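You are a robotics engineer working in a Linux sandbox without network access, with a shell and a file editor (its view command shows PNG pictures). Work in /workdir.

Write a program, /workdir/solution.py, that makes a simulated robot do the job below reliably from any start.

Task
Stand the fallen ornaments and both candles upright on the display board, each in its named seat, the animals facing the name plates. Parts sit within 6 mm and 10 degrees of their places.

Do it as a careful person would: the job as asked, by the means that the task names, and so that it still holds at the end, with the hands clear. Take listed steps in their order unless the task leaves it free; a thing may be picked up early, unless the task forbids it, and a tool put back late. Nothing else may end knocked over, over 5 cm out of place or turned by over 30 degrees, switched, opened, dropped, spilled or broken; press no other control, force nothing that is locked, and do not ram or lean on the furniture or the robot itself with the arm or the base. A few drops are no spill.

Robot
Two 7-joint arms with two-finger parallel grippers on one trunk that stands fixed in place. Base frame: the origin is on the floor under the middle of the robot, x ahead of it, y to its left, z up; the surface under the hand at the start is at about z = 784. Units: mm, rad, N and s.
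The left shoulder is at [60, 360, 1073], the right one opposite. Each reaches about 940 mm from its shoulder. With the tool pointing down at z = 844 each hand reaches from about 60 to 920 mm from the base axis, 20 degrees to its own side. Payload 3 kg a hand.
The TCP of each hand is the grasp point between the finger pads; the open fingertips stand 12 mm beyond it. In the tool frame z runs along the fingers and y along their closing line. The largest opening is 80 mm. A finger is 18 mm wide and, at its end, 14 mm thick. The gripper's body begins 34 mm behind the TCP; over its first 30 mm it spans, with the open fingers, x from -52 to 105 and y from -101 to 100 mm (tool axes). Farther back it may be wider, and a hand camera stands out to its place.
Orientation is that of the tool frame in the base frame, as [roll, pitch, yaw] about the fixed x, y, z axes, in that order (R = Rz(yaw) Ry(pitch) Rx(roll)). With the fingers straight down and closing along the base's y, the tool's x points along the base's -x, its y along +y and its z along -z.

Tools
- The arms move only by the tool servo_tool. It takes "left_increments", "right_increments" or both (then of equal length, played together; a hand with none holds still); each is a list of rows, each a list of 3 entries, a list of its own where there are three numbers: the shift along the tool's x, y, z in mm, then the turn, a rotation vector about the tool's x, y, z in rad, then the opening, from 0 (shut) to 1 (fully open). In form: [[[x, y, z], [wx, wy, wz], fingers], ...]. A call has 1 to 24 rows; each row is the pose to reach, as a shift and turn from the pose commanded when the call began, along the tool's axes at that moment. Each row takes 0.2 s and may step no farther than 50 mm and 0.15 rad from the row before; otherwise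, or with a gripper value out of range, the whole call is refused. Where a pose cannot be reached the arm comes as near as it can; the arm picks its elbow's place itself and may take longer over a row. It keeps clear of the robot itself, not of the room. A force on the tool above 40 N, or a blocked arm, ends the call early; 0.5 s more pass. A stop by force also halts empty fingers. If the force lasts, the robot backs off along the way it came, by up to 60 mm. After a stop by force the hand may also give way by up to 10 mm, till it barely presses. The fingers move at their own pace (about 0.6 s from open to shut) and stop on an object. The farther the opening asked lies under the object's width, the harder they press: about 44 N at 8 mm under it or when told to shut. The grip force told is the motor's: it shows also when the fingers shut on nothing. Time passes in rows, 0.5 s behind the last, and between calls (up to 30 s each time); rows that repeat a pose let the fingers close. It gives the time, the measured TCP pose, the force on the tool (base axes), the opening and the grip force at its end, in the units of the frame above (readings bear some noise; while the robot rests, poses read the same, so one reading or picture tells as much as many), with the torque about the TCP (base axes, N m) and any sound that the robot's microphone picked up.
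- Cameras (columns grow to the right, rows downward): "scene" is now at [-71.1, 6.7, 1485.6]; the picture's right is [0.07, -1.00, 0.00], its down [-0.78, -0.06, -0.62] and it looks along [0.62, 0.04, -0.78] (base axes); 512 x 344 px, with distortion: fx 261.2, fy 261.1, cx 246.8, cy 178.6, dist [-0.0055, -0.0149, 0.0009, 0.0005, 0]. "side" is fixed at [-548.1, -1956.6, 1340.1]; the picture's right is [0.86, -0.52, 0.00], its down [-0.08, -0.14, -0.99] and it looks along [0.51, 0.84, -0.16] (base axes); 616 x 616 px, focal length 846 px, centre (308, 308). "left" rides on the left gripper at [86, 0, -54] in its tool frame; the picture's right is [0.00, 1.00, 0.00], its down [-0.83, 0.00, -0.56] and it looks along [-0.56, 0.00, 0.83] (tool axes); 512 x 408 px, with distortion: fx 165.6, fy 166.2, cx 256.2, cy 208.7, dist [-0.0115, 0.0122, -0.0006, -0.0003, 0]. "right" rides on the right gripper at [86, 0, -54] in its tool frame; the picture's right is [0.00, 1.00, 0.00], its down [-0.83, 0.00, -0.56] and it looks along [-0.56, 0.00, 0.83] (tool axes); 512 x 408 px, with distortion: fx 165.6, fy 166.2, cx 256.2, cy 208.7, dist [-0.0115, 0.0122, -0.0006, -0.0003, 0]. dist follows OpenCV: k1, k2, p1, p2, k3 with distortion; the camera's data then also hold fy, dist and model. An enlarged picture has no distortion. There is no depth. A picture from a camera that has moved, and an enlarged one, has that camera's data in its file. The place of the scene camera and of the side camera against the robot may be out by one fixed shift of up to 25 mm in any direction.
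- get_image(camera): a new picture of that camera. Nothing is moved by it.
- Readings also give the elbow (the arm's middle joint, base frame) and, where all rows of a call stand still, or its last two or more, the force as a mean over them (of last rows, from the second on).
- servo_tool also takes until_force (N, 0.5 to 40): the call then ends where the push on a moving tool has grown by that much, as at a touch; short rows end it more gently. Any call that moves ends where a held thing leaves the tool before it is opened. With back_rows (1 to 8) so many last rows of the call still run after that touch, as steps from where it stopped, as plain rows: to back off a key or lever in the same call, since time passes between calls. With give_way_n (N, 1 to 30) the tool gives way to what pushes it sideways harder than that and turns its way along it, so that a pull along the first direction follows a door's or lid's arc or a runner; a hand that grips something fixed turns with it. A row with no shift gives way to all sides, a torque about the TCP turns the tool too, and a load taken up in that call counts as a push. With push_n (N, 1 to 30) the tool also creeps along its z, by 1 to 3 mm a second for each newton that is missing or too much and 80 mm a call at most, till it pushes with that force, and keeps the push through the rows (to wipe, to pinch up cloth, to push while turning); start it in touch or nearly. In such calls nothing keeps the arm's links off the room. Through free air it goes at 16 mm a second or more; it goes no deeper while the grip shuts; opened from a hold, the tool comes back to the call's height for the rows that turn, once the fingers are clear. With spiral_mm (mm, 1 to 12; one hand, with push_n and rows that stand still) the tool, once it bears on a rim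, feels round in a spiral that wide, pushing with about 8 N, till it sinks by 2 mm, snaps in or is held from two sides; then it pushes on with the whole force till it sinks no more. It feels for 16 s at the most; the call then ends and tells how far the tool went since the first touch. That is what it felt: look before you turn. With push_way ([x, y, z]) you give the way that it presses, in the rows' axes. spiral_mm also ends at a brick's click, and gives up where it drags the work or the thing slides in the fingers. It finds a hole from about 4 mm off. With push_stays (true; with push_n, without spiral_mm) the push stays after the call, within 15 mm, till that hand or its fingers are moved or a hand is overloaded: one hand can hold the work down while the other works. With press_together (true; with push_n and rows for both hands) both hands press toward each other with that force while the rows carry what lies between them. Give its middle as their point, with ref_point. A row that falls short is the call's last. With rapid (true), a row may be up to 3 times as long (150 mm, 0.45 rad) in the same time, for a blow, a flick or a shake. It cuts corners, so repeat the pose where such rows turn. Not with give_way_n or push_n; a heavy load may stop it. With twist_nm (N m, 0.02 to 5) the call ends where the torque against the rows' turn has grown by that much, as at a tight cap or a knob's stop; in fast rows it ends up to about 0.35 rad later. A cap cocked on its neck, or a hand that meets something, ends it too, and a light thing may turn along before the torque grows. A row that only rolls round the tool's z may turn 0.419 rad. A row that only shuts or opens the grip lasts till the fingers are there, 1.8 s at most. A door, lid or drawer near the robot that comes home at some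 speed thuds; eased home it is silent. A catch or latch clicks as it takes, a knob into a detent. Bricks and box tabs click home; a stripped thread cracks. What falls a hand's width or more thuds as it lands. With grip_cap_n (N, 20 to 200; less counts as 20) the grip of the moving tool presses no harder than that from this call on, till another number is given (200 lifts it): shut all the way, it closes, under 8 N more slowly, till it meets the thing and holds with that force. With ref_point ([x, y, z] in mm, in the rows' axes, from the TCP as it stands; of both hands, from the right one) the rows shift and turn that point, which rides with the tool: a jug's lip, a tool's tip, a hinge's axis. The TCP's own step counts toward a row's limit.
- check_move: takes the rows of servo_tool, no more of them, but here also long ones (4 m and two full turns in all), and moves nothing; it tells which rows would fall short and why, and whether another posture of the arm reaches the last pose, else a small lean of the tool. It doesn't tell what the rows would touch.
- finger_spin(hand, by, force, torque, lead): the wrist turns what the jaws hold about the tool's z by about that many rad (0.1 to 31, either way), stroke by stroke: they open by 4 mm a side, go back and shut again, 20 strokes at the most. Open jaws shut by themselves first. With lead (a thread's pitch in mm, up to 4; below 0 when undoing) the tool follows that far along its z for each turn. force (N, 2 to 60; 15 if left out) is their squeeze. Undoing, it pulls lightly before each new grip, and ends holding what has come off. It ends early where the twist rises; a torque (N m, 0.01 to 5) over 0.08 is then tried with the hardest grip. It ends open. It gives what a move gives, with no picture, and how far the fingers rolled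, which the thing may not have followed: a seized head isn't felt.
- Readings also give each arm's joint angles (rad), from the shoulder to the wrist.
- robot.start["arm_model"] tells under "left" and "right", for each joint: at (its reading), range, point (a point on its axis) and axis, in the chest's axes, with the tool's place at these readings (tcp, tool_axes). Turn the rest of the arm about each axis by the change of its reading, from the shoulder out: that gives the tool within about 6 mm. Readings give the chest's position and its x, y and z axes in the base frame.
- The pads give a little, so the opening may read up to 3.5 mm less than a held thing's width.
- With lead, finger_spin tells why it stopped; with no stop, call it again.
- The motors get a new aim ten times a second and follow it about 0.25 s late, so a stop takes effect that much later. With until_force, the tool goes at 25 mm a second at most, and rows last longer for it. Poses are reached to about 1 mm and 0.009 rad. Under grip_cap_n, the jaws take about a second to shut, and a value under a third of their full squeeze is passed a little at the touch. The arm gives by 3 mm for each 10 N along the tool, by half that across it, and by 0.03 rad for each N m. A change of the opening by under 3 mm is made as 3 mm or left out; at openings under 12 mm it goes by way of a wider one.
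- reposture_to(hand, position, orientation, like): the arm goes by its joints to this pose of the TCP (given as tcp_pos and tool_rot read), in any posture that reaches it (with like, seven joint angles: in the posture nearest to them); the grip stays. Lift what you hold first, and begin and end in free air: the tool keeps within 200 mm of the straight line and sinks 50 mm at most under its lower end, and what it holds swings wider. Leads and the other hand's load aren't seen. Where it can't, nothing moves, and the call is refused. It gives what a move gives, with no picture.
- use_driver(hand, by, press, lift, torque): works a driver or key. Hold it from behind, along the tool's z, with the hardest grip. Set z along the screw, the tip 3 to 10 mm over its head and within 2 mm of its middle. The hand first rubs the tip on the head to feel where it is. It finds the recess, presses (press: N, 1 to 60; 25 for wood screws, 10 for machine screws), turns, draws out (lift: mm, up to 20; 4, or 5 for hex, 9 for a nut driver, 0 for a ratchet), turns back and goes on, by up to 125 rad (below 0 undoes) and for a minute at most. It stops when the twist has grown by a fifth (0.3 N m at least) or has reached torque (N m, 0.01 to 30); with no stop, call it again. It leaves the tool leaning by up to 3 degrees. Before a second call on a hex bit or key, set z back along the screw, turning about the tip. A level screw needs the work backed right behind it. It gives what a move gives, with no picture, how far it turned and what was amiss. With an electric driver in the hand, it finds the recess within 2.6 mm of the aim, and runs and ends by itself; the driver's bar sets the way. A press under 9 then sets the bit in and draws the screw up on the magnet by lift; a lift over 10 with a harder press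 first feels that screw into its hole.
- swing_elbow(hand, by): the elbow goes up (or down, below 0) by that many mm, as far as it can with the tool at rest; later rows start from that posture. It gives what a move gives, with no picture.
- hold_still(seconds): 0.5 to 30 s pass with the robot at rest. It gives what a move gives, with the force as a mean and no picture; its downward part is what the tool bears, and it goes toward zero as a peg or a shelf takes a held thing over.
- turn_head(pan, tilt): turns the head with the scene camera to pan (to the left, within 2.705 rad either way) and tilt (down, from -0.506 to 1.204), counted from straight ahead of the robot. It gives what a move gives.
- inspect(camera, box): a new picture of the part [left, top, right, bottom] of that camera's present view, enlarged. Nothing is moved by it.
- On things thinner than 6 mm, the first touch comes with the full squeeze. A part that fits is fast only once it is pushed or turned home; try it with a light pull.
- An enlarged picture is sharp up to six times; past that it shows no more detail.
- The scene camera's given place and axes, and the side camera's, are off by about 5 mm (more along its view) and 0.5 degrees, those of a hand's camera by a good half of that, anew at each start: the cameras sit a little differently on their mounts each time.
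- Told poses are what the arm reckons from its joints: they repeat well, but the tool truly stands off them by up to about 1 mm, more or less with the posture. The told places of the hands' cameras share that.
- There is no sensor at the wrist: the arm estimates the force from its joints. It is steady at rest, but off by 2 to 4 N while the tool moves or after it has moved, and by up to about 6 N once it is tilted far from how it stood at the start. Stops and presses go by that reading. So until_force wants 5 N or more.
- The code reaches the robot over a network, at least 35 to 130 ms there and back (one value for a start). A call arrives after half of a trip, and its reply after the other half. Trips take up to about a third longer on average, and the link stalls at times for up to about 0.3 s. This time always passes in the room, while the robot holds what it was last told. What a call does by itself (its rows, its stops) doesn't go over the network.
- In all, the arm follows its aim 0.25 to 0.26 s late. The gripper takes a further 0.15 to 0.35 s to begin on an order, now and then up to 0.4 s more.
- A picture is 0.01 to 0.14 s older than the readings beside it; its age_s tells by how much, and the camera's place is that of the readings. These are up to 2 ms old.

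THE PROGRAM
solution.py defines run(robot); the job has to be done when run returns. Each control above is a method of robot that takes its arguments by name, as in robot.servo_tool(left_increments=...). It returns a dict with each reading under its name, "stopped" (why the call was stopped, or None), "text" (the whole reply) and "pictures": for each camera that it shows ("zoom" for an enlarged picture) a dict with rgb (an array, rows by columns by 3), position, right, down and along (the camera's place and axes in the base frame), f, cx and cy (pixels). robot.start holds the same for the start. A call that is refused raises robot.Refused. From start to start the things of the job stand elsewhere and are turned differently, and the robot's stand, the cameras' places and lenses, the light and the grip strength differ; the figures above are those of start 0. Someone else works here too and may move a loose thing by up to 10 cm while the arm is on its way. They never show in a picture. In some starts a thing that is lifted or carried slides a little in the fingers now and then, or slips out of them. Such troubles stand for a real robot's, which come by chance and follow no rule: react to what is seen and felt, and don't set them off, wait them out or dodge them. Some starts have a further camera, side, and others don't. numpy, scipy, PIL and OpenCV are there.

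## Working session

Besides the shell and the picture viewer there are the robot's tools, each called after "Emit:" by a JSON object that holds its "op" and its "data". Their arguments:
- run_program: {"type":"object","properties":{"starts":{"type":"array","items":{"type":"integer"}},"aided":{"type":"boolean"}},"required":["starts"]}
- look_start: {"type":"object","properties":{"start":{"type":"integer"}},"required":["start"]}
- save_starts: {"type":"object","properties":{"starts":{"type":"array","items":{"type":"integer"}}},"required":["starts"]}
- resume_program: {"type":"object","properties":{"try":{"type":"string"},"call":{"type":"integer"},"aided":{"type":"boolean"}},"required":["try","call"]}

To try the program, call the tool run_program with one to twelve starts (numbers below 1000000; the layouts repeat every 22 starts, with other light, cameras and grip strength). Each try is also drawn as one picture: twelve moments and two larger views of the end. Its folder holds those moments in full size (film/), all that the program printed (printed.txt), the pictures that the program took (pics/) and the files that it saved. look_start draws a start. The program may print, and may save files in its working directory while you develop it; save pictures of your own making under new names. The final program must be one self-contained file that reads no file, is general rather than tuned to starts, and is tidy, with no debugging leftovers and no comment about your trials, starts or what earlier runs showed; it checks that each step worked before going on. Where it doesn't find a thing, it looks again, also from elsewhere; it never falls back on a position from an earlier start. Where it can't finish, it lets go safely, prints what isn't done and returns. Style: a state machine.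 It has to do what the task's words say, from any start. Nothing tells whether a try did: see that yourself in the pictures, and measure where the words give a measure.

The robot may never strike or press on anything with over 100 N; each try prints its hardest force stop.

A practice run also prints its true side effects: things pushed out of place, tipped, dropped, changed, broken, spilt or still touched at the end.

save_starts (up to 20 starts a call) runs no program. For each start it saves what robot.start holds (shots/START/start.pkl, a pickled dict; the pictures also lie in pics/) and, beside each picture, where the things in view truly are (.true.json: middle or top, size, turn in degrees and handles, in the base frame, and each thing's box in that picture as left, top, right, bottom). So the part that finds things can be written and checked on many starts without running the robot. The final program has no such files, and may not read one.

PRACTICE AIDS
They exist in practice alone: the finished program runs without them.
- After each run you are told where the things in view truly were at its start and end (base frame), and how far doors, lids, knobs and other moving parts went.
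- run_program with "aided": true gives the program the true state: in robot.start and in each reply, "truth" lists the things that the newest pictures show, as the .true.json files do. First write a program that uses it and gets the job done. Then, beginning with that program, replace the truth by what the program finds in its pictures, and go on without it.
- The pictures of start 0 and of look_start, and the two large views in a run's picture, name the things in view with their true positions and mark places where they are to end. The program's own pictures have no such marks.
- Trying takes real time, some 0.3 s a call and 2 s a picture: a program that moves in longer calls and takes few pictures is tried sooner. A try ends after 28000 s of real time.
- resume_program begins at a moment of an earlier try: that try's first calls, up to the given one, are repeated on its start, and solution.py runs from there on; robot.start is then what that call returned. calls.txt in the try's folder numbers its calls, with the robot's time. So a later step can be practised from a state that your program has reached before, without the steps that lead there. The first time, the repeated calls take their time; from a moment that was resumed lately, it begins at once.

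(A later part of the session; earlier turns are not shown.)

View /workdir/viz/m.png

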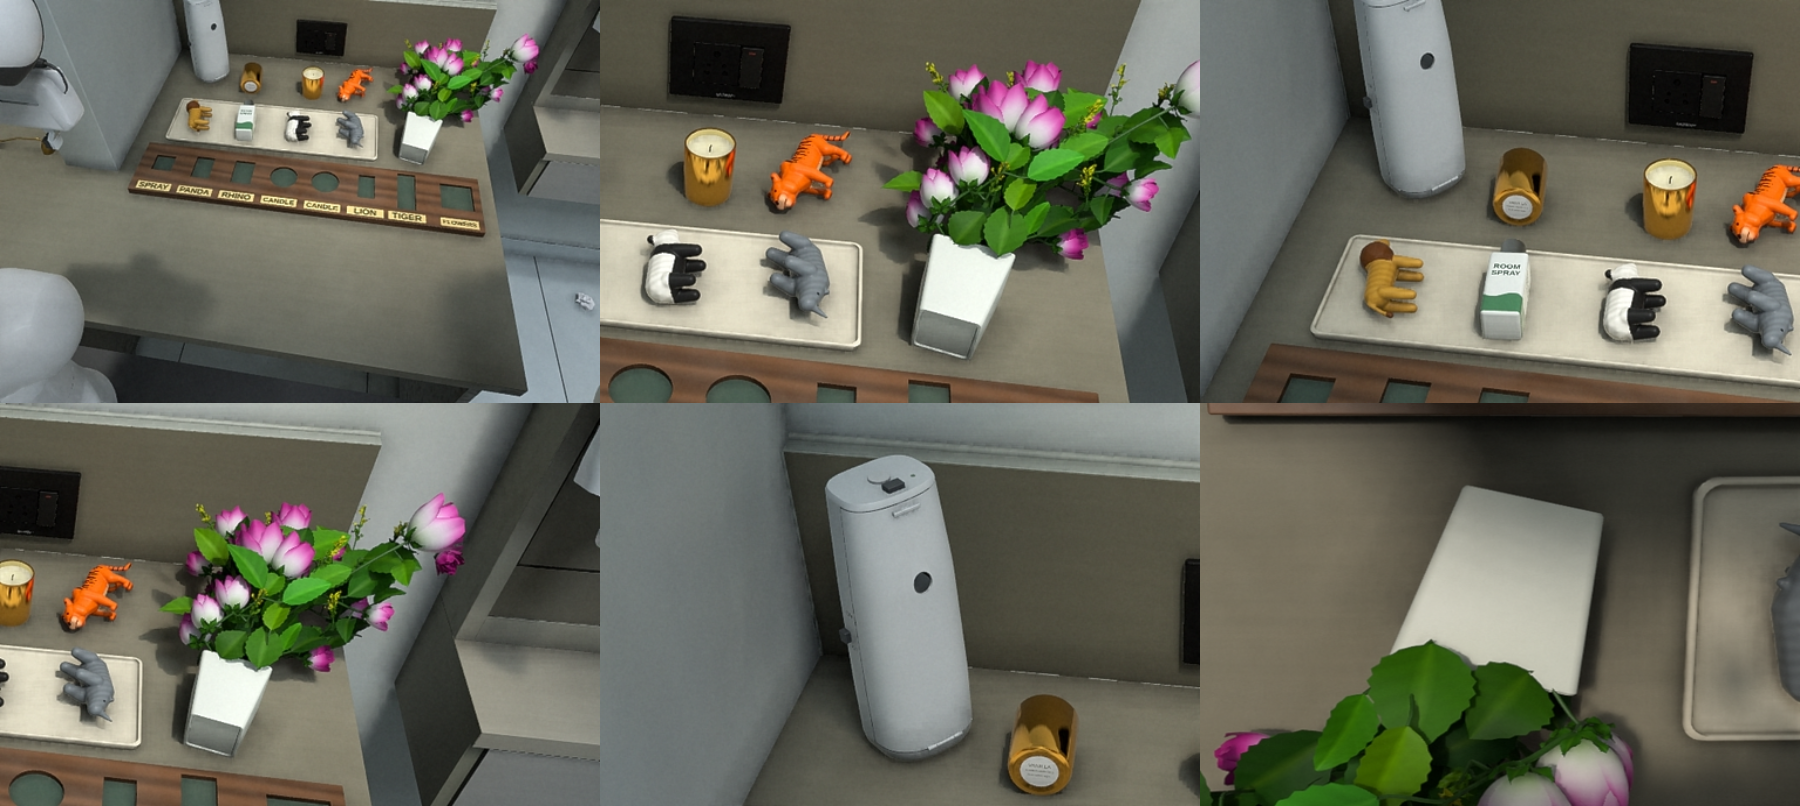

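```bash
cd /workdir && df -h . | tail -1 && cat > /tmp/p.py <<'E'
s=SHAPES['flowers']
def G(phi,x,z):
    g=tool_pose(np.array([x,0.,z]),turn(Y,-phi)@X,Y)
    return g@pose(turn(Z,180)) if g[2,0]>0 else g
def gaps(g,f): return Gripper.at(80).boxes.distance(apply(inverse(g),f[:,:3]))-f[:,3]
for phi,z in ((-10,20.7),(0,45.5),(-6,24),(-6,30.6)):
    d=gaps(G(phi,-24,z),s.foliage); k=np.argsort(d)[:3]; print(phi,z,G(phi,-24,z)[:3,2],[(s.foliage[i].tolist(),d[i].round(1)) for i in k])
for g in s.grasps: print(g.tool[:3,3].round(0),round(g.lean),'camera z',g.tool[2,0].round(1),round(g.width),g.opening,round(g.cost,2),round(g.headroom))
E
tools/run.sh /tmp/p.py | head -60
```

```text
/dev/vda        252G  1.9G   80G   3% /
-10 20.7 [ 0.98  0.   -0.17] [([-50.0, -10.0, 94.0, 18.0], np.float64(-3.1)), ([-42.0, 16.0, 132.0, 52.0], np.float64(1.6)), ([-86.0, -4.0, 131.0, 36.0], np.float64(8.9))]
0 45.5 [1. 0. 0.] [([-42.0, 16.0, 132.0, 52.0], np.float64(-11.4)), ([-86.0, -4.0, 131.0, 36.0], np.float64(-3.5)), ([-50.0, -10.0, 94.0, 18.0], np.float64(-3.0))]
-6 24 [ 0.99  0.   -0.1 ] [([-50.0, -10.0, 94.0, 18.0], np.float64(-2.0)), ([-42.0, 16.0, 132.0, 52.0], np.float64(1.8)), ([-86.0, -4.0, 131.0, 36.0], np.float64(10.9))]
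-6 30.6 [ 0.99  0.   -0.1 ] [([-50.0, -10.0, 94.0, 18.0], np.float64(-6.8)), ([-42.0, 16.0, 132.0, 52.0], np.float64(-4.4)), ([-86.0, -4.0, 131.0, 36.0], np.float64(4.4))]
[-22.   0.  24.] 90 camera z -1.0 60 72 0.48 -86
[-26.   0.  24.] 90 camera z -1.0 60 72 0.55 -86
[-26.   0.  30.] 90 camera z -1.0 63 76 1.08 -80
[ -0. -22.  24.] 90 camera z -1.0 60 72 0.38 -86
[ -0. -26.  24.] 90 camera z -1.0 60 72 0.55 -86
[ -0. -22.  24.] 84 camera z -1.0 60 72 0.38 -77
[ -0. -26.  25.] 84 camera z -1.0 60 72 0.55 -77
[ -0. -22.  25.] 78 camera z -1.0 60 72 0.96 -68
[ -0. -26.  25.] 78 camera z -1.0 60 72 0.55 -67
[  0. -22.  30.] 90 camera z -1.0 63 76 0.32 -80
[  0. -26.  30.] 90 camera z -1.0 63 76 0.49 -80
[  0. -22.  30.] 84 camera z -1.0 63 76 0.32 -71
[  0. -26.  31.] 84 camera z -1.0 63 76 0.49 -71
[  0. -26.  31.] 78 camera z -1.0 63 76 1.18 -61
[  0. -22.  40.] 90 camera z -1.0 65 76 0.22 -70
[  0. -26.  40.] 90 camera z -1.0 65 76 0.4 -70
[  0. -22.  40.] 84 camera z -1.0 66 76 0.31 -61
[  0. -26.  41.] 84 camera z -1.0 66 76 0.4 -61
[ -0. -22.  62.] 90 camera z -1.0 71 80.0 0.0 -48
[  0. -26.  62.] 90 camera z -1.0 71 80.0 0.17 -48
[  0. -22.  62.] 84 camera z -1.0 71 80.0 0.02 -39
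[  0. -26.  63.] 84 camera z -1.0 72 80.0 0.19 -39
[  0. -26.  63.] 78 camera z -1.0 72 80.0 0.84 -29
[22.  0. 24.] 90 camera z -1.0 60 72 0.38 -86
[26.  0. 24.] 90 camera z -1.0 60 72 0.55 -86
[22.  0. 24.] 90 camera z 1.0 60 72 0.38 -29
[26.  0. 24.] 90 camera z 1.0 60 72 0.55 -29
[22.  0. 24.] 84 camera z -1.0 60 72 0.38 -77
[26.  0. 25.] 84 camera z -1.0 60 72 0.55 -77
[22.  0. 24.] 84 camera z 1.0 60 72 0.38 -24
[26.  0. 25.] 84 camera z 1.0 60 72 0.55 -24
[22. -0. 25.] 78 camera z -1.0 60 72 0.38 -68
[26.  0. 25.] 78 camera z -1.0 60 72 0.55 -67
[22. -0. 25.] 78 camera z 1.0 60 72 0.38 -19
[26.  0. 25.] 78 camera z 1.0 60 72 0.55 -18
[22.  0. 30.] 90 camera z -1.0 63 76 0.32 -80
[26.  0. 30.] 90 camera z -1.0 63 76 0.49 -80
[22.  0. 30.] 90 camera z 1.0 63 76 0.32 -23
[26.  0. 30.] 90 camera z 1.0 63 76 0.49 -23
[22.  0. 30.] 84 camera z -1.0 63 76 0.32 -71
[26.  0. 31.] 84 camera z -1.0 63 76 0.49 -71
[22.  0. 30.] 84 camera z 1.0 63 76 0.32 -18
[26.  0. 31.] 84 camera z 1.0 63 76 0.49 -18
[22.  0. 31.] 78 camera z -1.0 63 76 0.32 -62
[26.  0. 31.] 78 camera z -1.0 63 76 0.49 -61
[22.  0. 31.] 78 camera z 1.0 63 76 0.32 -13
[26.  0. 31.] 78 camera z 1.0 63 76 0.49 -12
[22.  0. 40.] 90 camera z -1.0 65 76 0.22 -70
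[26.  0. 40.] 90 camera z -1.0 65 76 0.4 -70
[22.  0. 40.] 90 camera z 1.0 65 76 0.22 -13
[26.  0. 40.] 90 camera z 1.0 65 76 0.4 -13
[22.  0. 40.] 84 camera z -1.0 66 76 0.22 -61
[26.  0. 41.] 84 camera z -1.0 66 76 0.4 -61
[22.  0. 40.] 84 camera z 1.0 66 76 0.22 -8
[26.  0. 41.] 84 camera z 1.0 66 76 0.4 -8
[22.  0. 41.] 78 camera z -1.0 66 80.0 0.22 -52
```

```bash
cd /workdir && sed -i 's/(-50, -10, 94, 18)/(-49, -10, 95, 14)/; s/(-42, 16, 132, 52)/(-41, 16, 135, 51)/' src/35_shapes.py && tools/run.sh /tmp/p.py | head -14 && cat > /tmp/fr.py <<'E'
def freshener_places(view, board, screens):
    places = apply(board, [(x, y, -BOARD_THICKNESS) for x in range(100, 386, 6) for y in range(-330, 351, 6)])
    ahead = unit((places - view.eye) * (1, 1, 0))
    aside = np.cross(Z, ahead)
    pale = (view.tones @ np.float32((1, -2, 3)))
    def tone(offsets):
        o = np.array(offsets, float)
        points = places[:, None] + ahead[:, None] * o[:, :1] + aside[:, None] * o[:, 1:2] + Z * o[:, 2:]
        return view.sample(pale, points)
    heights = range(10, 200, 20)
    sides = [np.clip(tone([(0, 28 * s, z) for z in heights]) - tone([(0, 50 * s, z) for z in heights]), -0.4, 0.4).mean(1) for s in (1, -1)]
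    foot = np.clip(tone([(-32, y, 12) for y in (-15, 0, 15)]) - tone([(-50, y, 0) for y in (-15, 0, 15)]), -0.4, 0.4).mean(1)
    top = np.clip(tone([(15, y, 210) for y in (-15, 0, 15)]) - tone([(48, y, 210) for y in (-15, 0, 15)]), -0.4, 0.4).mean(1)
    score = sides[0] + sides[1] + 0.5 * foot + 0.5 * top
    return places, score
ims=[]
for r,d in recs().items():
    T=truth_of(d)['freshener',True]; v=d['of']('freshener',False)[0]
    for v in (d['of']('all',False)[0],v):
        places,score=freshener_places(v,d['board'],[]); k=score.argmax(); far=np.linalg.norm(places-places[k],axis=1)>60
        f=fit(FRESHENER,pose(None,places[k]),[v],np.array([15,15,.5,.005,.005,.01]),reaches=WIDE_SEARCH[:4])
        print(r,T['centre'],T['size'],T['yaw'],'err',(places[k]-T['centre'])[:2],(f[:3,3]-T['centre'])[:2],score[k].round(2),score[far].max().round(2),places[far][score[far].argmax()])
        ims.append(draw(v,FRESHENER.outline(f,v.eye)[0]))
grid(ims,6,'/workdir/viz/m.png',280)
E
cat dev/f1.py /tmp/fr.py > /tmp/x.py; tools/run.sh /tmp/x.py
```

```text
-10 20.7 [ 0.98  0.   -0.17] [([-49.0, -10.0, 95.0, 14.0], np.float64(2.2)), ([-41.0, 16.0, 135.0, 51.0], np.float64(5.8)), ([-86.0, -4.0, 131.0, 36.0], np.float64(8.9))]
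0 45.5 [1. 0. 0.] [([-41.0, 16.0, 135.0, 51.0], np.float64(-7.3)), ([-86.0, -4.0, 131.0, 36.0], np.float64(-3.5)), ([-49.0, -10.0, 95.0, 14.0], np.float64(2.0))]
-6 24 [ 0.99  0.   -0.1 ] [([-49.0, -10.0, 95.0, 14.0], np.float64(3.3)), ([-41.0, 16.0, 135.0, 51.0], np.float64(6.0)), ([-86.0, -4.0, 131.0, 36.0], np.float64(10.9))]
-6 30.6 [ 0.99  0.   -0.1 ] [([-49.0, -10.0, 95.0, 14.0], np.float64(-1.4)), ([-41.0, 16.0, 135.0, 51.0], np.float64(-0.2)), ([-86.0, -4.0, 131.0, 36.0], np.float64(4.4))]
[-22.   0.  24.] 90 camera z -1.0 60 72 0.38 -86
[-26.   0.  24.] 90 camera z -1.0 60 72 0.55 -86
[-22.   0.  24.] 84 camera z -1.0 60 72 0.97 -77
[-26.   0.  25.] 84 camera z -1.0 60 72 0.55 -77
[-22.   0.  30.] 90 camera z -1.0 63 76 0.32 -80
[-26.   0.  30.] 90 camera z -1.0 63 76 0.49 -80
[ -0. -22.  24.] 90 camera z -1.0 60 72 0.38 -86
[ -0. -26.  24.] 90 camera z -1.0 60 72 0.55 -86
[ -0. -22.  24.] 84 camera z -1.0 60 72 0.38 -77
[ -0. -26.  25.] 84 camera z -1.0 60 72 0.55 -77
013_start1 [884.0, 318.0, 890.0] [83.0, 68.0, 212.0] -42.0 err [11.13  9.95] [17.12 11.89] 1.01 0.8 [ 635.84 -259.49  782.28]
013_start1 [884.0, 318.0, 890.0] [83.0, 68.0, 212.0] -42.0 err [11.1  -2.05] [16.64  3.06] 1.2 0.66 [811.04 286.13 782.06]
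014_start2 [853.0, 336.0, 890.0] [83.0, 68.0, 212.0] -40.0 err [ 5.58 -1.83] [18.01  3.82] 1.0 0.81 [630.14 124.64 784.23]
014_start2 [853.0, 336.0, 890.0] [83.0, 68.0, 212.0] -40.0 err [5.59 4.17] [13.28  6.18] 1.2 0.68 [804.53 310.28 784.25]
014_start12 [877.0, 165.0, 890.0] [83.0, 68.0, 212.0] -89.0 err [10.68  2.1 ] [19.5   3.29] 1.0 0.72 [ 671.32 -318.73  783.85]
014_start12 [877.0, 165.0, 890.0] [83.0, 68.0, 212.0] -89.0 err [10.68  2.1 ] [13.29  3.1 ] 1.2 0.65 [809.67 161.16 784.07]
014_start18 [832.0, 256.0, 890.0] [83.0, 68.0, 212.0] -58.0 err [32.4  -1.16] [18.44  3.83] 1.02 0.84 [ 629.91 -302.95  783.54]
014_start18 [832.0, 256.0, 890.0] [83.0, 68.0, 212.0] -58.0 err [2.41 4.87] [13.1   7.07] 1.2 0.73 [894.41 266.81 783.71]
014_start19 [850.0, 451.0, 890.0] [83.0, 68.0, 212.0] -55.0 err [ 9.53 -0.73] [20.14  4.86] 1.01 0.79 [625.06 252.83 783.68]
014_start19 [850.0, 451.0, 890.0] [83.0, 68.0, 212.0] -55.0 err [ 9.52 -6.73] [16.83  3.09] 1.2 0.68 [619.02 234.84 783.68]
014_start27 [881.0, 375.0, 890.0] [83.0, 68.0, 212.0] -106.0 err [ 1.23 -3.64] [18.05  0.32] 1.01 0.78 [ 630.62 -258.79  783.09]
014_start27 [881.0, 375.0, 890.0] [83.0, 68.0, 212.0] -106.0 err [13.23  2.37] [15.22  0.19] 1.2 0.69 [834.24 359.33 783.31]
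```

View /workdir/viz/m.png

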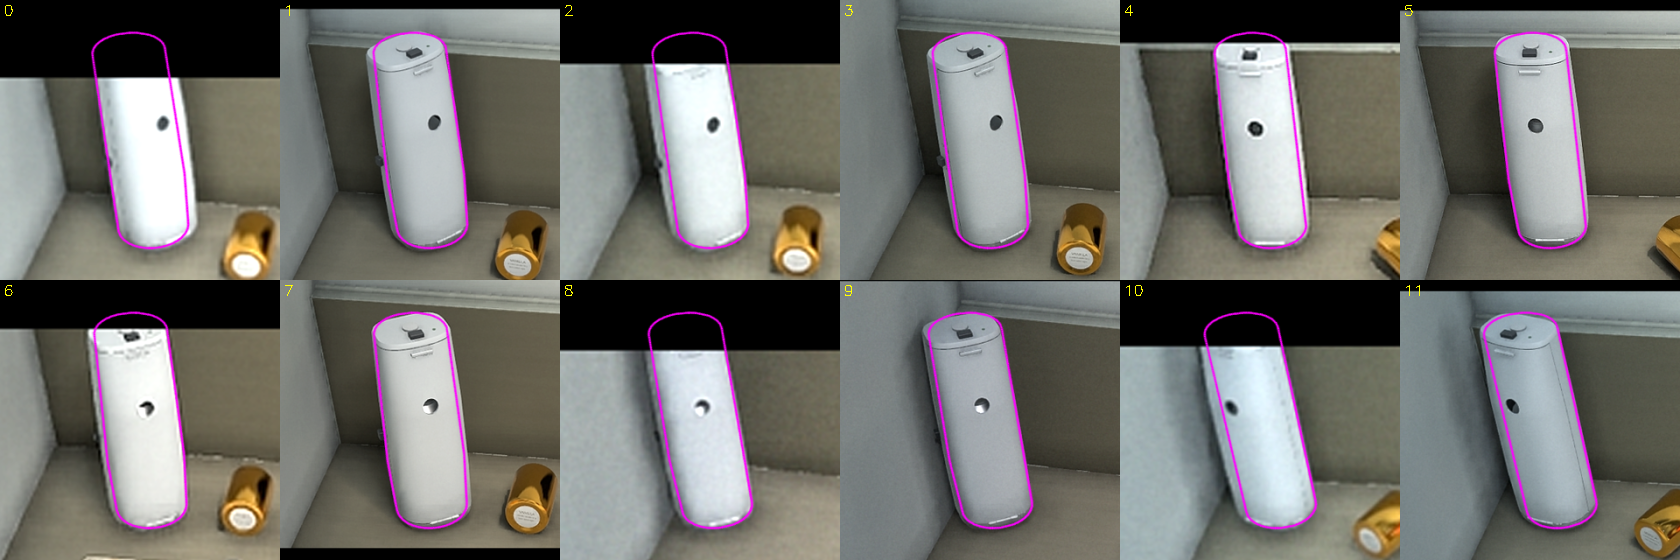

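```bash
cd /workdir && cat > /tmp/fr.py <<'E'
def probes():
    P=[((0,27*s,z),(0,49*s,z),1/10) for s in (1,-1) for z in range(15,200,20)]
    P+=[((-26,y,z),(-out,y,0),1/12) for y in (-12,0,12) for z,out in ((6,34),(14,42))]
    P+=[((12,y,208),(42,y,212),1/6) for y in (-12,0,12)]
    return [np.array(c,float) for c in zip(*P)]
def freshener_place(view, board):
    places = apply(board, [(x, y, -BOARD_THICKNESS) for x in range(100, 386, 5) for y in range(-330, 351, 5)])
    ahead = unit((places - view.eye) * (1, 1, 0))
    axes = np.stack([ahead, np.cross(Z, ahead), np.broadcast_to(Z, ahead.shape)], 1)
    pale = (view.tones @ np.float32((1, -2, 3)))
    a,b,w=probes()
    inner,outer=(places[:,None]+p@axes for p in (a,b))
    score=(np.clip(view.sample(pale,inner)-view.sample(pale,outer),-.4,.4)*view.inside(outer))@w
    near=(np.linalg.norm(places-places[score.argmax()],axis=1)<40)
    top=near&(score>score.max()-.08)
    return places[top].mean(0),score.max(),score[np.linalg.norm(places-places[score.argmax()],axis=1)>80].max()
for r,d in recs().items():
    T=truth_of(d)['freshener',True]; v=d['of']('freshener',False)[0]
    for v in (d['of']('all',False)[0],d['of']('over',False)[1],v):
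        t=time.time(); p,s,s2=freshener_place(v,d['board']); print(r,(p-T['centre'])[:2],s.round(2),s2.round(2),round(time.time()-t,2))
E
cat dev/f1.py /tmp/fr.py > /tmp/x.py; tools/run.sh /tmp/x.py
```

```text
013_start1 [ 6.63 -0.13] 0.92 0.83 0.06
013_start1 [9.61 0.2 ] 0.92 0.65 0.04
013_start1 [16.36  2.81] 1.19 0.7 0.03
014_start2 [5.59 0.92] 1.0 0.85 0.03
014_start2 [7.05 0.22] 0.97 0.76 0.03
014_start2 [14.34  1.9 ] 1.2 0.67 0.03
014_start12 [ 9.64 -0.1 ] 1.0 0.75 0.03
014_start12 [10.68 -0.4 ] 0.92 0.8 0.03
014_start12 [16.79  1.77] 1.2 0.75 0.03
014_start18 [9.53 0.32] 1.0 0.82 0.03
014_start18 [10.15  1.11] 1.0 0.81 0.03
014_start18 [12.65  1.36] 1.2 0.67 0.03
014_start19 [ 9.95 -0.06] 0.96 0.8 0.03
014_start19 [11.44  0.65] 0.96 0.76 0.03
014_start19 [15.42  2.38] 1.2 0.69 0.03
014_start27 [4.23 0.12] 0.96 0.8 0.03
014_start27 [4.5  0.37] 0.92 0.78 0.03
014_start27 [13.66  5.37] 1.18 0.67 0.03
```

```bash
cd /workdir && python3 - <<'E'
import re
p='src/35_shapes.py'; s=open(p).read()
s=s[:s.index('# The air freshener at the back')].rstrip()+'\n'
open(p,'w').write(s)
p='src/36_room.py'; s=open(p).read()
s=s.replace('''ROBOT_STAND =''','''FRESHENER = Shape.strung(np.array([0, 0, 20, 46]), np.array([0, 0, 185, 46]))
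ROBOT_STAND =''')
open(p,'w').write(s)
E
cat > src/60_cell.py <<'E'


# ------------------------------------------------------- what the robot knows

class Thing:
    """One thing of the job. Its pose is None while it is held or has not been found."""

    def __init__(self, name):
        self.name, self.shape = name, SHAPES[name]
        self.pose = None
        self.seat = None
        self.picks = 0
        self.setbacks = 0

    @property
    def balls(self):
        return move_balls(self.pose, self.shape.balls)

    @property
    def centre(self):
        return apply(self.pose, self.shape.centre)

    @property
    def upright(self):
        return self.pose[2, 2] > math.cos(12 * DEG)


class Cell:
    """The robot with its latest readings, and the places of everything round it."""

    def __init__(self, robot):
        self.robot, self.readings = robot, dict(robot.start)
        self.hands = {name: Hand(self, name) for name in HANDS}
        self.cameras = {name: Camera(self, name) for name in HANDS + ("scene",)}
        self.things = [Thing(name) for name in ORDER]
        self.freshener = None
        self.board = None

    def call(self, control, **arguments):
        try:
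            reply = getattr(self.robot, control)(**arguments)
        except self.robot.Refused as refusal:
            raise Trouble(f"{control} was refused: {refusal}") from None
        self.readings.update(reply)
        return reply

    def on_board(self, point):
        return (np.abs(apply(inverse(self.board), point)[:2]) < BOARD_HALF).all()

    def on_table(self, point):
        place = apply(inverse(self.board), point)[:2]
        return any((place > low).all() and (place < high).all() for low, high in TABLE_TOP)

    def ground(self, point):
        """About the height of what a thing at this place lies on."""
        return self.board[2, 3] - (2 if self.on_board(point) else BOARD_THICKNESS - 2)

    def placed(self, without=None):
        return [thing for thing in self.things if thing.pose is not None and thing is not without]

    def free_seats(self, thing):
        taken = [other.seat for other in self.things if other is not thing]
        return [seat for seat in SEATS if seat.name == thing.name and seat not in taken]

    def screens(self, without=None):
        """The balls of everything that stands on the table."""
        freshener = [] if self.freshener is None else [move_balls(self.freshener, FRESHENER)]
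        return [thing.balls for thing in self.placed(without)] + freshener

    def obstacles(self, hand=None, without=None, parked=False, more=()):
        """The room and the placed things, and for a given hand the other arm, as it stands or parked."""
        boxes = [(self.board, low, high) for low, high in FURNITURE] + [(np.eye(4), *ROBOT_STAND), *more]
        balls = [one + (0, 0, 0, 2) for one in self.screens(without)]
        if self.freshener is None:
            boxes.append((self.board, *BEHIND_BOARD))
        if hand:
            other_boxes, other_balls = hand.other.solid(hand.other.home if parked else None)
            boxes, balls = boxes + other_boxes, balls + other_balls
        return Obstacles(boxes, balls)
E
python3 - <<'E'
p='/workdir/src/36_room.py'; s=open(p).read()
s=s.replace('''TABLE_LOW, TABLE_HIGH = np.array([-333.0, -369.0]), np.array([417.0, 385.0])
FURNITURE = (
    ((*TABLE_LOW, -800), (417, 1200, -BOARD_THICKNESS)),                      # table''','''TABLE_TOP = (((-340, -380), (417, 385)), ((-340, 0), (-20, 520)))
FURNITURE = (
    ((-333, -369, -800), (417, 1200, -BOARD_THICKNESS)),                      # table''')
s+='''
# The pot comes last, because its flowers overhang the seats beside it.
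ORDER = ("panda", "rhino", "lion", "spray", "candle", "candle", "tiger", "flowers")
'''
open(p,'w').write(s)
E
cat > src/66_search.py <<'E'


GOOD, SURE = 0.6, 0.42
SEARCH_ORDER = ("flowers", "tiger", "spray", "candle", "lion", "panda", "rhino")


def zoom_on(camera, shape, frame, margin=25):
    if shape.leafy and camera.hand:
        return camera.look([(*apply(frame, Z * 50), 100)])
    return camera.look([(*apply(frame, shape.centre), shape.radius + margin)])


def overview(cell):
    corners = [(x, y, 30, 150) for x in (-220, 300) for y in (-330, 330)] + [(345, 0, 150, 80)]
    return cell.cameras["scene"].look(move_balls(cell.board, np.array(corners, float)))


def spot_freshener(cell, view):
    """Finds the air freshener, a tall pale can behind the board that the hands must keep clear of."""
    probes = [((0, 27 * side, z), (0, 49 * side, z), 0.1) for side in (1, -1) for z in range(15, 200, 20)]
    probes += [((-12, y, z), (-out, y, 0), 0.08) for y in (-12, 0, 12) for z, out in ((6, 20), (14, 28))]
    probes += [((26, y, 208), (56, y, 212), 0.17) for y in (-12, 0, 12)]
    inner, outer, weights = (np.array(column, float) for column in zip(*probes))
    places = apply(cell.board, [(x, y, -BOARD_THICKNESS) for x in range(100, 386, 5) for y in range(-330, 351, 5)])
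    ahead = unit((places - view.eye) * (1, 1, 0))
    axes = np.stack([ahead, np.cross(Z, ahead), np.broadcast_to(Z, ahead.shape)], 1)
    inner, outer, paleness = places[:, None] + inner @ axes, places[:, None] + outer @ axes, view.tones @ np.float32((1, -2, 3))
    scores = (np.clip(view.sample(paleness, inner) - view.sample(paleness, outer), -0.4, 0.4) * view.inside(outer)) @ weights
    for thing in cell.placed():
        scores[cdist(places, apply(thing.pose, thing.shape.spheres[:, :3])).min(1) < 35] = 0
    best = (scores > scores.max() - 0.08) & (np.linalg.norm(places - places[scores.argmax()], axis=1) < 40)
    if scores.max() > 0.8:
        cell.freshener = pose(cell.board[:3, :3], places[best].mean(0))


def sightings(cell, thing, view):
    """Places on the table where the picture has the thing's colour and no other thing is known."""
    shape, places = thing.shape, []
    others = np.vstack([(0, 0, -1e4, 0)] + [move_balls(other.pose, other.shape.balls[other.shape.balls[:, 3] < 17])
                                            for other in cell.placed(thing)])
    height = cell.board[2, 3] + (80 if shape.leafy else 5)
    for ray in spots(view, shape):
        place = view.eye + ray * (height - view.eye[2]) / min(ray[2], -0.05)
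        if cell.on_table(place + shape.leafy * 60 * unit(cell.board[:3, 3] - place)) and view.sees(place[None], [others])[0]:
            places.append(place)
    return places


def identify(cell, thing, view, place):
    """How the thing would best lie about this place to explain the picture: (agreement, pose)."""
    shape, screens, found = thing.shape, cell.screens(thing), [(0.0, None)]
    for guess in guesses(view, shape, unit(place - view.eye), cell.ground(place), screens):
        guess = shifted(guess, Z * (cell.ground(apply(guess, shape.centre)) - cell.ground(place)))
        frame = fit(shape, guess, [view], LYING_PLAY, screens=screens, reaches=WIDE_SEARCH)
        centre = apply(frame, shape.centre)
        if all(np.linalg.norm(centre - other.centre) > 28 for other in cell.placed(thing)):
            found.append((agreement(shape, frame, view, screens), frame))
    return max(found, key=lambda one: one[0])


def search(cell, thing, view):
    """Looks for the thing in a wide picture, and more closely wherever that has its colour."""
    found = [(SURE, None)]
    for place in sightings(cell, thing, view)[:4]:
        close = view.camera.look([(*place, thing.shape.radius + 45)])
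        again = [other for other in sightings(cell, thing, close) if np.linalg.norm(other - place) < 45]
        found.append(identify(cell, thing, close, again[0] if again else place))
        if found[-1][0] > GOOD:
            break
    thing.pose = max(found, key=lambda one: one[0])[1]


def confirm(cell, thing, view):
    """Checks that the thing is still where it was. If it has been moved, its pose is renewed or dropped."""
    shape, screens = thing.shape, cell.screens(thing)
    for closely in (False, True):
        view = zoom_on(view.camera, shape, thing.pose) if closely else view
        frame = fit(shape, thing.pose, [view], LYING_PLAY, screens=screens)
        score, (distance, angle) = agreement(shape, frame, view, screens), difference(frame, thing.pose, shape.centre)
        if score > SURE and distance < 9 and angle < 12:
            return
    if view.sees(shape.outline(thing.pose, view.eye)[0], screens).mean() > 0.45:
        thing.pose, thing.seat = frame if score > GOOD else None, None


def sweep(cell, missing):
    """Looks for things that the head does not see from above each part of the table."""
    for x, y in itertools.product((-170, 60, 260), (-240, 0, 240)):
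        hand = cell.hands["left" if y > 0 else "right"]
        if any(thing.pose is None for thing in missing):
            hand.other.park()
            reach = plan_look(hand, apply(cell.board, [(x, y, 0)]), 330)
            if reach:
                reach.enter()
                view = cell.cameras[hand.name].look([(*apply(cell.board, (x, y, 0)), 220)])
                for thing in missing:
                    if thing.pose is None:
                        search(cell, thing, view)


def survey(cell):
    """Brings the places of all things up to date, with both hands out of the way."""
    for hand in cell.hands.values():
        hand.park()
    view = overview(cell)
    for thing in cell.placed():
        confirm(cell, thing, view)
    for thing in sorted(cell.things, key=lambda thing: SEARCH_ORDER.index(thing.name)):
        if thing.pose is None:
            search(cell, thing, view)
    spot_freshener(cell, view)


def locate(cell, thing, views):
    """Fits a thing that rests somewhere to the views, the newest first; that one has to bear it out."""
    shape, screens = thing.shape, cell.screens(thing)
    frame = fit(shape, thing.pose, views[:1], LYING_PLAY, screens=screens, reaches=WIDE_SEARCH[1:])
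    found = [(agreement(shape, frame, views[0], screens), frame)]
    if found[0][0] < GOOD and not shape.leafy:
        found.append(identify(cell, thing, views[0], apply(thing.pose, shape.sign_centre)))
    score, frame = max(found, key=lambda one: one[0])
    if score < SURE:
        raise Trouble(f"the {thing.name} is not where it was")
    current = views[:1] + [view for view in views[1:] if np.less(difference(
        frame, fit(shape, frame, [view], LYING_PLAY, screens=screens), shape.centre), (7, 10)).all()]
    thing.pose = fit(shape, frame, current, LYING_PLAY, screens=screens)


def examine(cell, thing):
    """Takes a close look at the thing with a hand's camera. Returns the views that it was fitted to."""
    shape = thing.shape
    views = [zoom_on(cell.cameras["scene"], shape, thing.pose)]
    points = apply(thing.pose, shape.spheres[::1 + len(shape.spheres) // 12, :3])
    for hand in sorted(cell.hands.values(), key=lambda hand: np.linalg.norm(hand.arm.shoulder - thing.centre)):
        reach = plan_look(hand, points, 200, [views[0].eye], thing)
        if reach:
            hand.other.park()
            reach.enter()
            views.insert(0, zoom_on(cell.cameras[hand.name], shape, thing.pose, 40))
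            break
    locate(cell, thing, views)
    return views
E
python3 - <<'E'
p='/workdir/src/62_reach.py'; s=open(p).read()
s=s.replace('''    obstacles, screens = cell.obstacles(hand, parked=True), np.vstack([hand.arm.column, *cell.screens(subject)])
''','''    leaves = [move_balls(subject.pose, subject.shape.foliage)] if subject else []
    obstacles, screens = cell.obstacles(hand, parked=True), np.vstack([hand.arm.column, *cell.screens(subject), *leaves])
''')
open(p,'w').write(s)
p='/workdir/dev/record.py'; s=open(p).read()
s=s.replace("c.things+[c.freshener]]","c.things],seats=[t.seat and SEATS.index(t.seat) for t in c.things],freshener=c.freshener").replace("cv2.imencode('.png',picture['rgb'])[1]","cv2.imencode('.jpg',picture['rgb'],[cv2.IMWRITE_JPEG_QUALITY,97,cv2.IMWRITE_JPEG_SAMPLING_FACTOR,cv2.IMWRITE_JPEG_SAMPLING_FACTOR_444])[1]")
open(p,'w').write(s)
E
cat > dev/e7.py <<'E'
def near_truth(c,t):
    T=[x for x in c.readings.get('truth') or () if t.name[:5] in x['name'] and 'snuffer' not in x['name']]
    if not T or t.pose is None: return None
    x=min(T,key=lambda x:np.linalg.norm(x['centre']-t.centre)); return (t.centre-x['centre']).round(1)
_id=identify
def identify(cell,thing,view,place):
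    t=time.process_time(); r=_id(cell,thing,view,place); log('   identify',thing.name,view.number,place.round(),round(r[0],2),round(time.process_time()-t,1)); return r
def run(robot):
    c=Cell(robot); t0=time.time()
    try:
        align_cameras(c); log('board',six(c.board),time.time()-t0,c.readings['time_s'])
        survey(c); log('survey',time.time()-t0,c.readings['time_s'],c.freshener is not None and c.freshener[:3,3]); overview(c)
        for t in c.things: log(t.name,t.pose is not None and six(t.pose),near_truth(c,t))
        n=len(REC); survey(c); log('second survey',len(REC)-n,time.time()-t0)
        for t in c.placed():
            TAG[0]=t.name; old=t.pose
            try: v=examine(c,t); log(t.name,six(t.pose),near_truth(c,t),np.array(difference(old,t.pose,t.shape.centre)),round(agreement(t.shape,t.pose,v[0],c.screens(t)),2),v[0].number)
            except Trouble as e: log(t.name,'TROUBLE',e); print(t.name,e)
        overview(c)
    finally: dump(c); log(time.time()-t0)
E
tools/build.sh dev/record.py dev/e7.py
```

```text
1534 /workdir/solution.py
```

Emit:
{"op": "run_program", "data": {"starts": [0,5,11,13,16,21], "aided": true}}

```text
start 0: the program ran to its end; ended at 129 s after 91 calls; force stops 0; side effects: none; picture: runs/016_start0/film.png
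truly, at the start (base frame, mm): room spray bottle middle [678.0, 117.0, 806.0], turned -84.0 degrees; toy panda middle [678.0, 1.0, 807.0], turned -1.0 degrees; toy rhino middle [680.0, -116.0, 809.0], turned -170.0 degrees; gold candle middle [834.0, 128.0, 809.0], turned -79.0 degrees; gold candle middle [795.0, -38.0, 815.0], turned -87.0 degrees; toy lion middle [674.0, 228.0, 803.0], turned 7.0 degrees; toy tiger middle [858.0, -136.0, 801.0], turned 158.0 degrees; artificial flower pot middle [763.0, -325.0, 877.0], turned -104.0 degrees; lighter trigger middle [472.0, 793.0, 794.0], slid to -0.0 (shut 0.0, open 7.0); gas lighter middle [475.0, 762.0, 794.0], turned -90.0 degrees; candle snuffer middle [537.0, 608.0, 802.0], turned -88.0 degrees; display board middle [518.0, -35.0, 792.0], turned -90.0 degrees; sponge middle [615.0, 760.0, 800.0]
truly, at the end (base frame, mm): room spray bottle middle [678.0, 117.0, 806.0], turned -84.0 degrees; toy panda middle [678.0, 1.0, 807.0], turned -1.0 degrees; toy rhino middle [680.0, -116.0, 809.0], turned -170.0 degrees; gold candle middle [834.0, 128.0, 809.0], turned -79.0 degrees; gold candle middle [795.0, -38.0, 815.0], turned -87.0 degrees; toy lion middle [674.0, 228.0, 803.0], turned 7.0 degrees; toy tiger middle [858.0, -136.0, 801.0], turned 158.0 degrees; artificial flower pot middle [763.0, -325.0, 877.0], turned -104.0 degrees; display board middle [518.0, -35.0, 792.0], turned -90.0 degrees; candle snuffer middle [537.0, 608.0, 802.0], turned -88.0 degrees
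truly, parts that move: lighter trigger slides from 0 (shut) to 7 (open) mm: -0 at the start, -0 to -0 on the way, -0 at the end; air freshener lid turns from 0 (shut) to 92 (open) degrees: -0 at the start, -0 to -0 on the way, -0 at the end; socket switch turns from -6 (shut) to 6 (open) degrees: -6 at the start, -6 to -6 on the way, -6 at the end; small spray bottle trigger turns from 0 (shut) to 20 (open) degrees: -0 at the start, -0 to -0 on the way, -0 at the end

start 5: the program ran to its end; ended at 102 s after 82 calls; force stops 0; side effects: none; picture: runs/016_start5/film.png
truly, at the start (base frame, mm): room spray bottle middle [677.0, 185.0, 806.0], turned -84.0 degrees; toy panda middle [677.0, 70.0, 807.0], turned -1.0 degrees; toy rhino middle [678.0, -48.0, 809.0], turned -171.0 degrees; gold candle middle [841.0, 238.0, 809.0], turned -116.0 degrees; gold candle middle [798.0, 65.0, 815.0], turned -94.0 degrees; toy lion middle [674.0, 297.0, 803.0], turned 6.0 degrees; toy tiger middle [869.0, -29.0, 801.0], turned 165.0 degrees; artificial flower pot middle [763.0, -225.0, 877.0], turned -104.0 degrees; lighter trigger middle [472.0, 893.0, 794.0], slid to -0.0 (shut 0.0, open 7.0); candle snuffer middle [537.0, 708.0, 802.0], turned -88.0 degrees; gas lighter middle [475.0, 862.0, 794.0], turned -90.0 degrees; display board middle [518.0, 65.0, 792.0], turned -90.0 degrees
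truly, at the end (base frame, mm): room spray bottle middle [677.0, 185.0, 806.0], turned -84.0 degrees; toy panda middle [677.0, 70.0, 807.0], turned -1.0 degrees; toy rhino middle [678.0, -48.0, 809.0], turned -171.0 degrees; gold candle middle [841.0, 238.0, 809.0], turned -116.0 degrees; gold candle middle [798.0, 65.0, 815.0], turned -94.0 degrees; toy lion middle [674.0, 297.0, 803.0], turned 6.0 degrees; toy tiger middle [869.0, -29.0, 801.0], turned 165.0 degrees; artificial flower pot middle [763.0, -225.0, 877.0], turned -104.0 degrees; display board middle [518.0, 65.0, 792.0], turned -90.0 degrees; flat tray middle [676.0, 124.0, 788.0], turned -89.0 degrees
truly, parts that move: lighter trigger slides from 0 (shut) to 7 (open) mm: -0 at the start, -0 to -0 on the way, -0 at the end; air freshener lid turns from 0 (shut) to 92 (open) degrees: -0 at the start, -0 to -0 on the way, -0 at the end; socket switch turns from -6 (shut) to 6 (open) degrees: -6 at the start, -6 to -6 on the way, -6 at the end; small spray bottle trigger turns from 0 (shut) to 20 (open) degrees: -0 at the start, -0 to -0 on the way, -0 at the end
spray the spray is not where it was

start 11: the program ran to its end; ended at 105 s after 84 calls; force stops 0; side effects: none; picture: runs/016_start11/film.png
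truly, at the start (base frame, mm): room spray bottle middle [674.0, 191.0, 806.0], turned -85.0 degrees; toy panda middle [672.0, 75.0, 807.0], turned -2.0 degrees; toy rhino middle [671.0, -42.0, 809.0], turned -172.0 degrees; gold candle middle [802.0, 240.0, 809.0], turned -54.0 degrees; gold candle middle [813.0, 67.0, 815.0], turned -100.0 degrees; toy lion middle [672.0, 302.0, 803.0], turned 6.0 degrees; toy tiger middle [860.0, -46.0, 801.0], turned 169.0 degrees; artificial flower pot middle [763.0, -225.0, 877.0], turned -104.0 degrees; lighter trigger middle [472.0, 893.0, 794.0], slid to -0.0 (shut 0.0, open 7.0); candle snuffer middle [537.0, 708.0, 802.0], turned -88.0 degrees; gas lighter middle [475.0, 862.0, 794.0], turned -90.0 degrees; display board middle [518.0, 65.0, 792.0], turned -90.0 degrees; top desk drawer middle [389.0, 816.0, 647.0], slid to 0.0 (shut 0.0, open 360.0)
truly, at the end (base frame, mm): room spray bottle middle [674.0, 191.0, 806.0], turned -85.0 degrees; toy panda middle [672.0, 75.0, 807.0], turned -2.0 degrees; toy rhino middle [671.0, -42.0, 809.0], turned -172.0 degrees; gold candle middle [802.0, 240.0, 809.0], turned -54.0 degrees; gold candle middle [813.0, 67.0, 815.0], turned -100.0 degrees; toy lion middle [672.0, 302.0, 803.0], turned 6.0 degrees; toy tiger middle [860.0, -46.0, 801.0], turned 169.0 degrees; artificial flower pot middle [763.0, -225.0, 877.0], turned -104.0 degrees; display board middle [518.0, 65.0, 792.0], turned -90.0 degrees; flat tray middle [672.0, 130.0, 788.0], turned -90.0 degrees
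truly, parts that move: lighter trigger slides from 0 (shut) to 7 (open) mm: -0 at the start, -0 to -0 on the way, -0 at the end; top desk drawer slides from 0 (shut) to 360 (open) mm: 0 at the start, 0 to 0 on the way, 0 at the end; small spray bottle trigger turns from 0 (shut) to 20 (open) degrees: -0 at the start, -0 to -0 on the way, -0 at the end; air freshener lid turns from 0 (shut) to 92 (open) degrees: -0 at the start, -0 to -0 on the way, -0 at the end; socket switch turns from -6 (shut) to 6 (open) degrees: -6 at the start, -6 to -6 on the way, -6 at the end
spray the spray is not where it was

start 13: the program ran to its end; ended at 98 s after 80 calls; force stops 0; side effects: none; picture: runs/016_start13/film.png
truly, at the start (base frame, mm): room spray bottle middle [676.0, 73.0, 806.0], turned -84.0 degrees; toy panda middle [676.0, -42.0, 807.0], turned -1.0 degrees; toy rhino middle [677.0, -159.0, 809.0], turned -171.0 degrees; gold candle middle [825.0, 90.0, 809.0], turned -53.0 degrees; gold candle middle [797.0, -65.0, 815.0], turned -86.0 degrees; toy lion middle [673.0, 185.0, 803.0], turned 6.0 degrees; toy tiger middle [852.0, -157.0, 801.0], turned 168.0 degrees; artificial flower pot middle [763.0, -375.0, 877.0], turned -104.0 degrees; flat tray middle [675.0, 12.0, 788.0], turned -89.0 degrees; air freshener lid catch middle [889.0, 217.0, 992.0], slid to -0.0 (shut 0.0, open 4.0); display board middle [518.0, -85.0, 792.0], turned -90.0 degrees; spray button middle [906.0, 220.0, 996.0], slid to -0.0 (shut 0.0, open 2.0); air freshener lid middle [879.0, 216.0, 892.0], turned to -0.0 degrees (shut 0.0, open 92.0); air freshener middle [899.0, 219.0, 890.0], turned -80.0 degrees; refill can middle [903.0, 218.0, 867.0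], turned -74.0 degrees; socket switch middle [941.0, -97.0, 854.0], turned to -6.0 degrees (shut -6.0, open 6.0)
truly, at the end (base frame, mm): room spray bottle middle [676.0, 73.0, 806.0], turned -84.0 degrees; toy panda middle [676.0, -42.0, 807.0], turned -1.0 degrees; toy rhino middle [677.0, -159.0, 809.0], turned -171.0 degrees; gold candle middle [825.0, 90.0, 809.0], turned -53.0 degrees; gold candle middle [797.0, -65.0, 815.0], turned -86.0 degrees; toy lion middle [673.0, 185.0, 803.0], turned 6.0 degrees; toy tiger middle [852.0, -157.0, 801.0], turned 168.0 degrees; artificial flower pot middle [763.0, -375.0, 877.0], turned -104.0 degrees; display board middle [518.0, -85.0, 792.0], turned -90.0 degrees; flat tray middle [675.0, 12.0, 788.0], turned -89.0 degrees; socket switch middle [941.0, -97.0, 854.0], turned to -6.0 degrees (shut -6.0, open 6.0); candle snuffer middle [537.0, 558.0, 802.0], turned -88.0 degrees
truly, parts that move: air freshener lid catch slides from 0 (shut) to 4 (open) mm: -0 at the start, -0 to -0 on the way, -0 at the end; spray button slides from 0 (shut) to 2 (open) mm: -0 at the start, -0 to -0 on the way, -0 at the end; air freshener lid turns from 0 (shut) to 92 (open) degrees: -0 at the start, -0 to -0 on the way, -0 at the end; socket switch turns from -6 (shut) to 6 (open) degrees: -6 at the start, -6 to -6 on the way, -6 at the end; air freshener switch slides from 0 (shut) to 14 (open) mm: 0 at the start, 0 to 0 on the way, 0 at the end

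start 16: the program ran to its end; ended at 110 s after 84 calls; force stops 0; side effects: none; picture: runs/016_start16/film.png
truly, at the start (base frame, mm): room spray bottle middle [674.0, 191.0, 806.0], turned -85.0 degrees; toy panda middle [672.0, 75.0, 807.0], turned -2.0 degrees; toy rhino middle [671.0, -42.0, 809.0], turned -172.0 degrees; gold candle middle [824.0, 199.0, 809.0], turned -89.0 degrees; gold candle middle [816.0, 75.0, 815.0], turned -74.0 degrees; toy lion middle [672.0, 302.0, 803.0], turned 6.0 degrees; toy tiger middle [852.0, -52.0, 801.0], turned 171.0 degrees; artificial flower pot middle [763.0, -225.0, 877.0], turned -104.0 degrees; display board middle [518.0, 65.0, 792.0], turned -90.0 degrees; lighter trigger middle [472.0, 893.0, 794.0], slid to -0.0 (shut 0.0, open 7.0); candle snuffer middle [537.0, 708.0, 802.0], turned -88.0 degrees; gas lighter middle [475.0, 862.0, 794.0], turned -90.0 degrees; flat tray middle [672.0, 130.0, 788.0], turned -90.0 degrees
truly, at the end (base frame, mm): room spray bottle middle [674.0, 191.0, 806.0], turned -85.0 degrees; toy panda middle [672.0, 75.0, 807.0], turned -2.0 degrees; toy rhino middle [671.0, -42.0, 809.0], turned -172.0 degrees; gold candle middle [824.0, 199.0, 809.0], turned -89.0 degrees; gold candle middle [816.0, 75.0, 815.0], turned -74.0 degrees; toy lion middle [672.0, 302.0, 803.0], turned 6.0 degrees; toy tiger middle [852.0, -52.0, 801.0], turned 171.0 degrees; artificial flower pot middle [763.0, -225.0, 877.0], turned -104.0 degrees; display board middle [518.0, 65.0, 792.0], turned -90.0 degrees; flat tray middle [672.0, 130.0, 788.0], turned -90.0 degrees
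truly, parts that move: lighter trigger slides from 0 (shut) to 7 (open) mm: -0 at the start, -0 to -0 on the way, -0 at the end; air freshener lid turns from 0 (shut) to 92 (open) degrees: -0 at the start, -0 to -0 on the way, -0 at the end; spray button slides from 0 (shut) to 2 (open) mm: -0 at the start, -0 to -0 on the way, -0 at the end; socket switch turns from -6 (shut) to 6 (open) degrees: -6 at the start, -6 to -6 on the way, -6 at the end; small spray bottle trigger turns from 0 (shut) to 20 (open) degrees: -0 at the start, -0 to -0 on the way, -0 at the end

start 21: the program ran to its end; ended at 106 s after 87 calls; force stops 0; side effects: none; picture: runs/016_start21/film.png
truly, at the start (base frame, mm): room spray bottle middle [674.0, 191.0, 806.0], turned -85.0 degrees; toy panda middle [672.0, 75.0, 807.0], turned -2.0 degrees; toy rhino middle [671.0, -42.0, 809.0], turned -172.0 degrees; gold candle middle [828.0, 243.0, 809.0], turned -49.0 degrees; gold candle middle [799.0, 116.0, 815.0], turned -87.0 degrees; toy lion middle [672.0, 302.0, 803.0], turned 6.0 degrees; toy tiger middle [868.0, -25.0, 801.0], turned 154.0 degrees; artificial flower pot middle [763.0, -225.0, 877.0], turned -104.0 degrees; display board middle [518.0, 65.0, 792.0], turned -90.0 degrees; candle snuffer middle [537.0, 708.0, 802.0], turned -88.0 degrees; gas lighter middle [475.0, 862.0, 794.0], turned -90.0 degrees
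truly, at the end (base frame, mm): room spray bottle middle [674.0, 191.0, 806.0], turned -85.0 degrees; toy panda middle [672.0, 75.0, 807.0], turned -2.0 degrees; toy rhino middle [671.0, -42.0, 809.0], turned -172.0 degrees; gold candle middle [828.0, 243.0, 809.0], turned -49.0 degrees; gold candle middle [799.0, 116.0, 815.0], turned -87.0 degrees; toy lion middle [672.0, 302.0, 803.0], turned 6.0 degrees; toy tiger middle [868.0, -25.0, 801.0], turned 154.0 degrees; artificial flower pot middle [763.0, -225.0, 877.0], turned -104.0 degrees; display board middle [518.0, 65.0, 792.0], turned -90.0 degrees; flat tray middle [672.0, 130.0, 788.0], turned -90.0 degrees
truly, parts that move: air freshener lid turns from 0 (shut) to 92 (open) degrees: -0 at the start, -0 to -0 on the way, -0 at the end; socket switch turns from -6 (shut) to 6 (open) degrees: -6 at the start, -6 to -6 on the way, -6 at the end; small spray bottle trigger turns from 0 (shut) to 20 (open) degrees: -0 at the start, -0 to -0 on the way, -0 at the end
```

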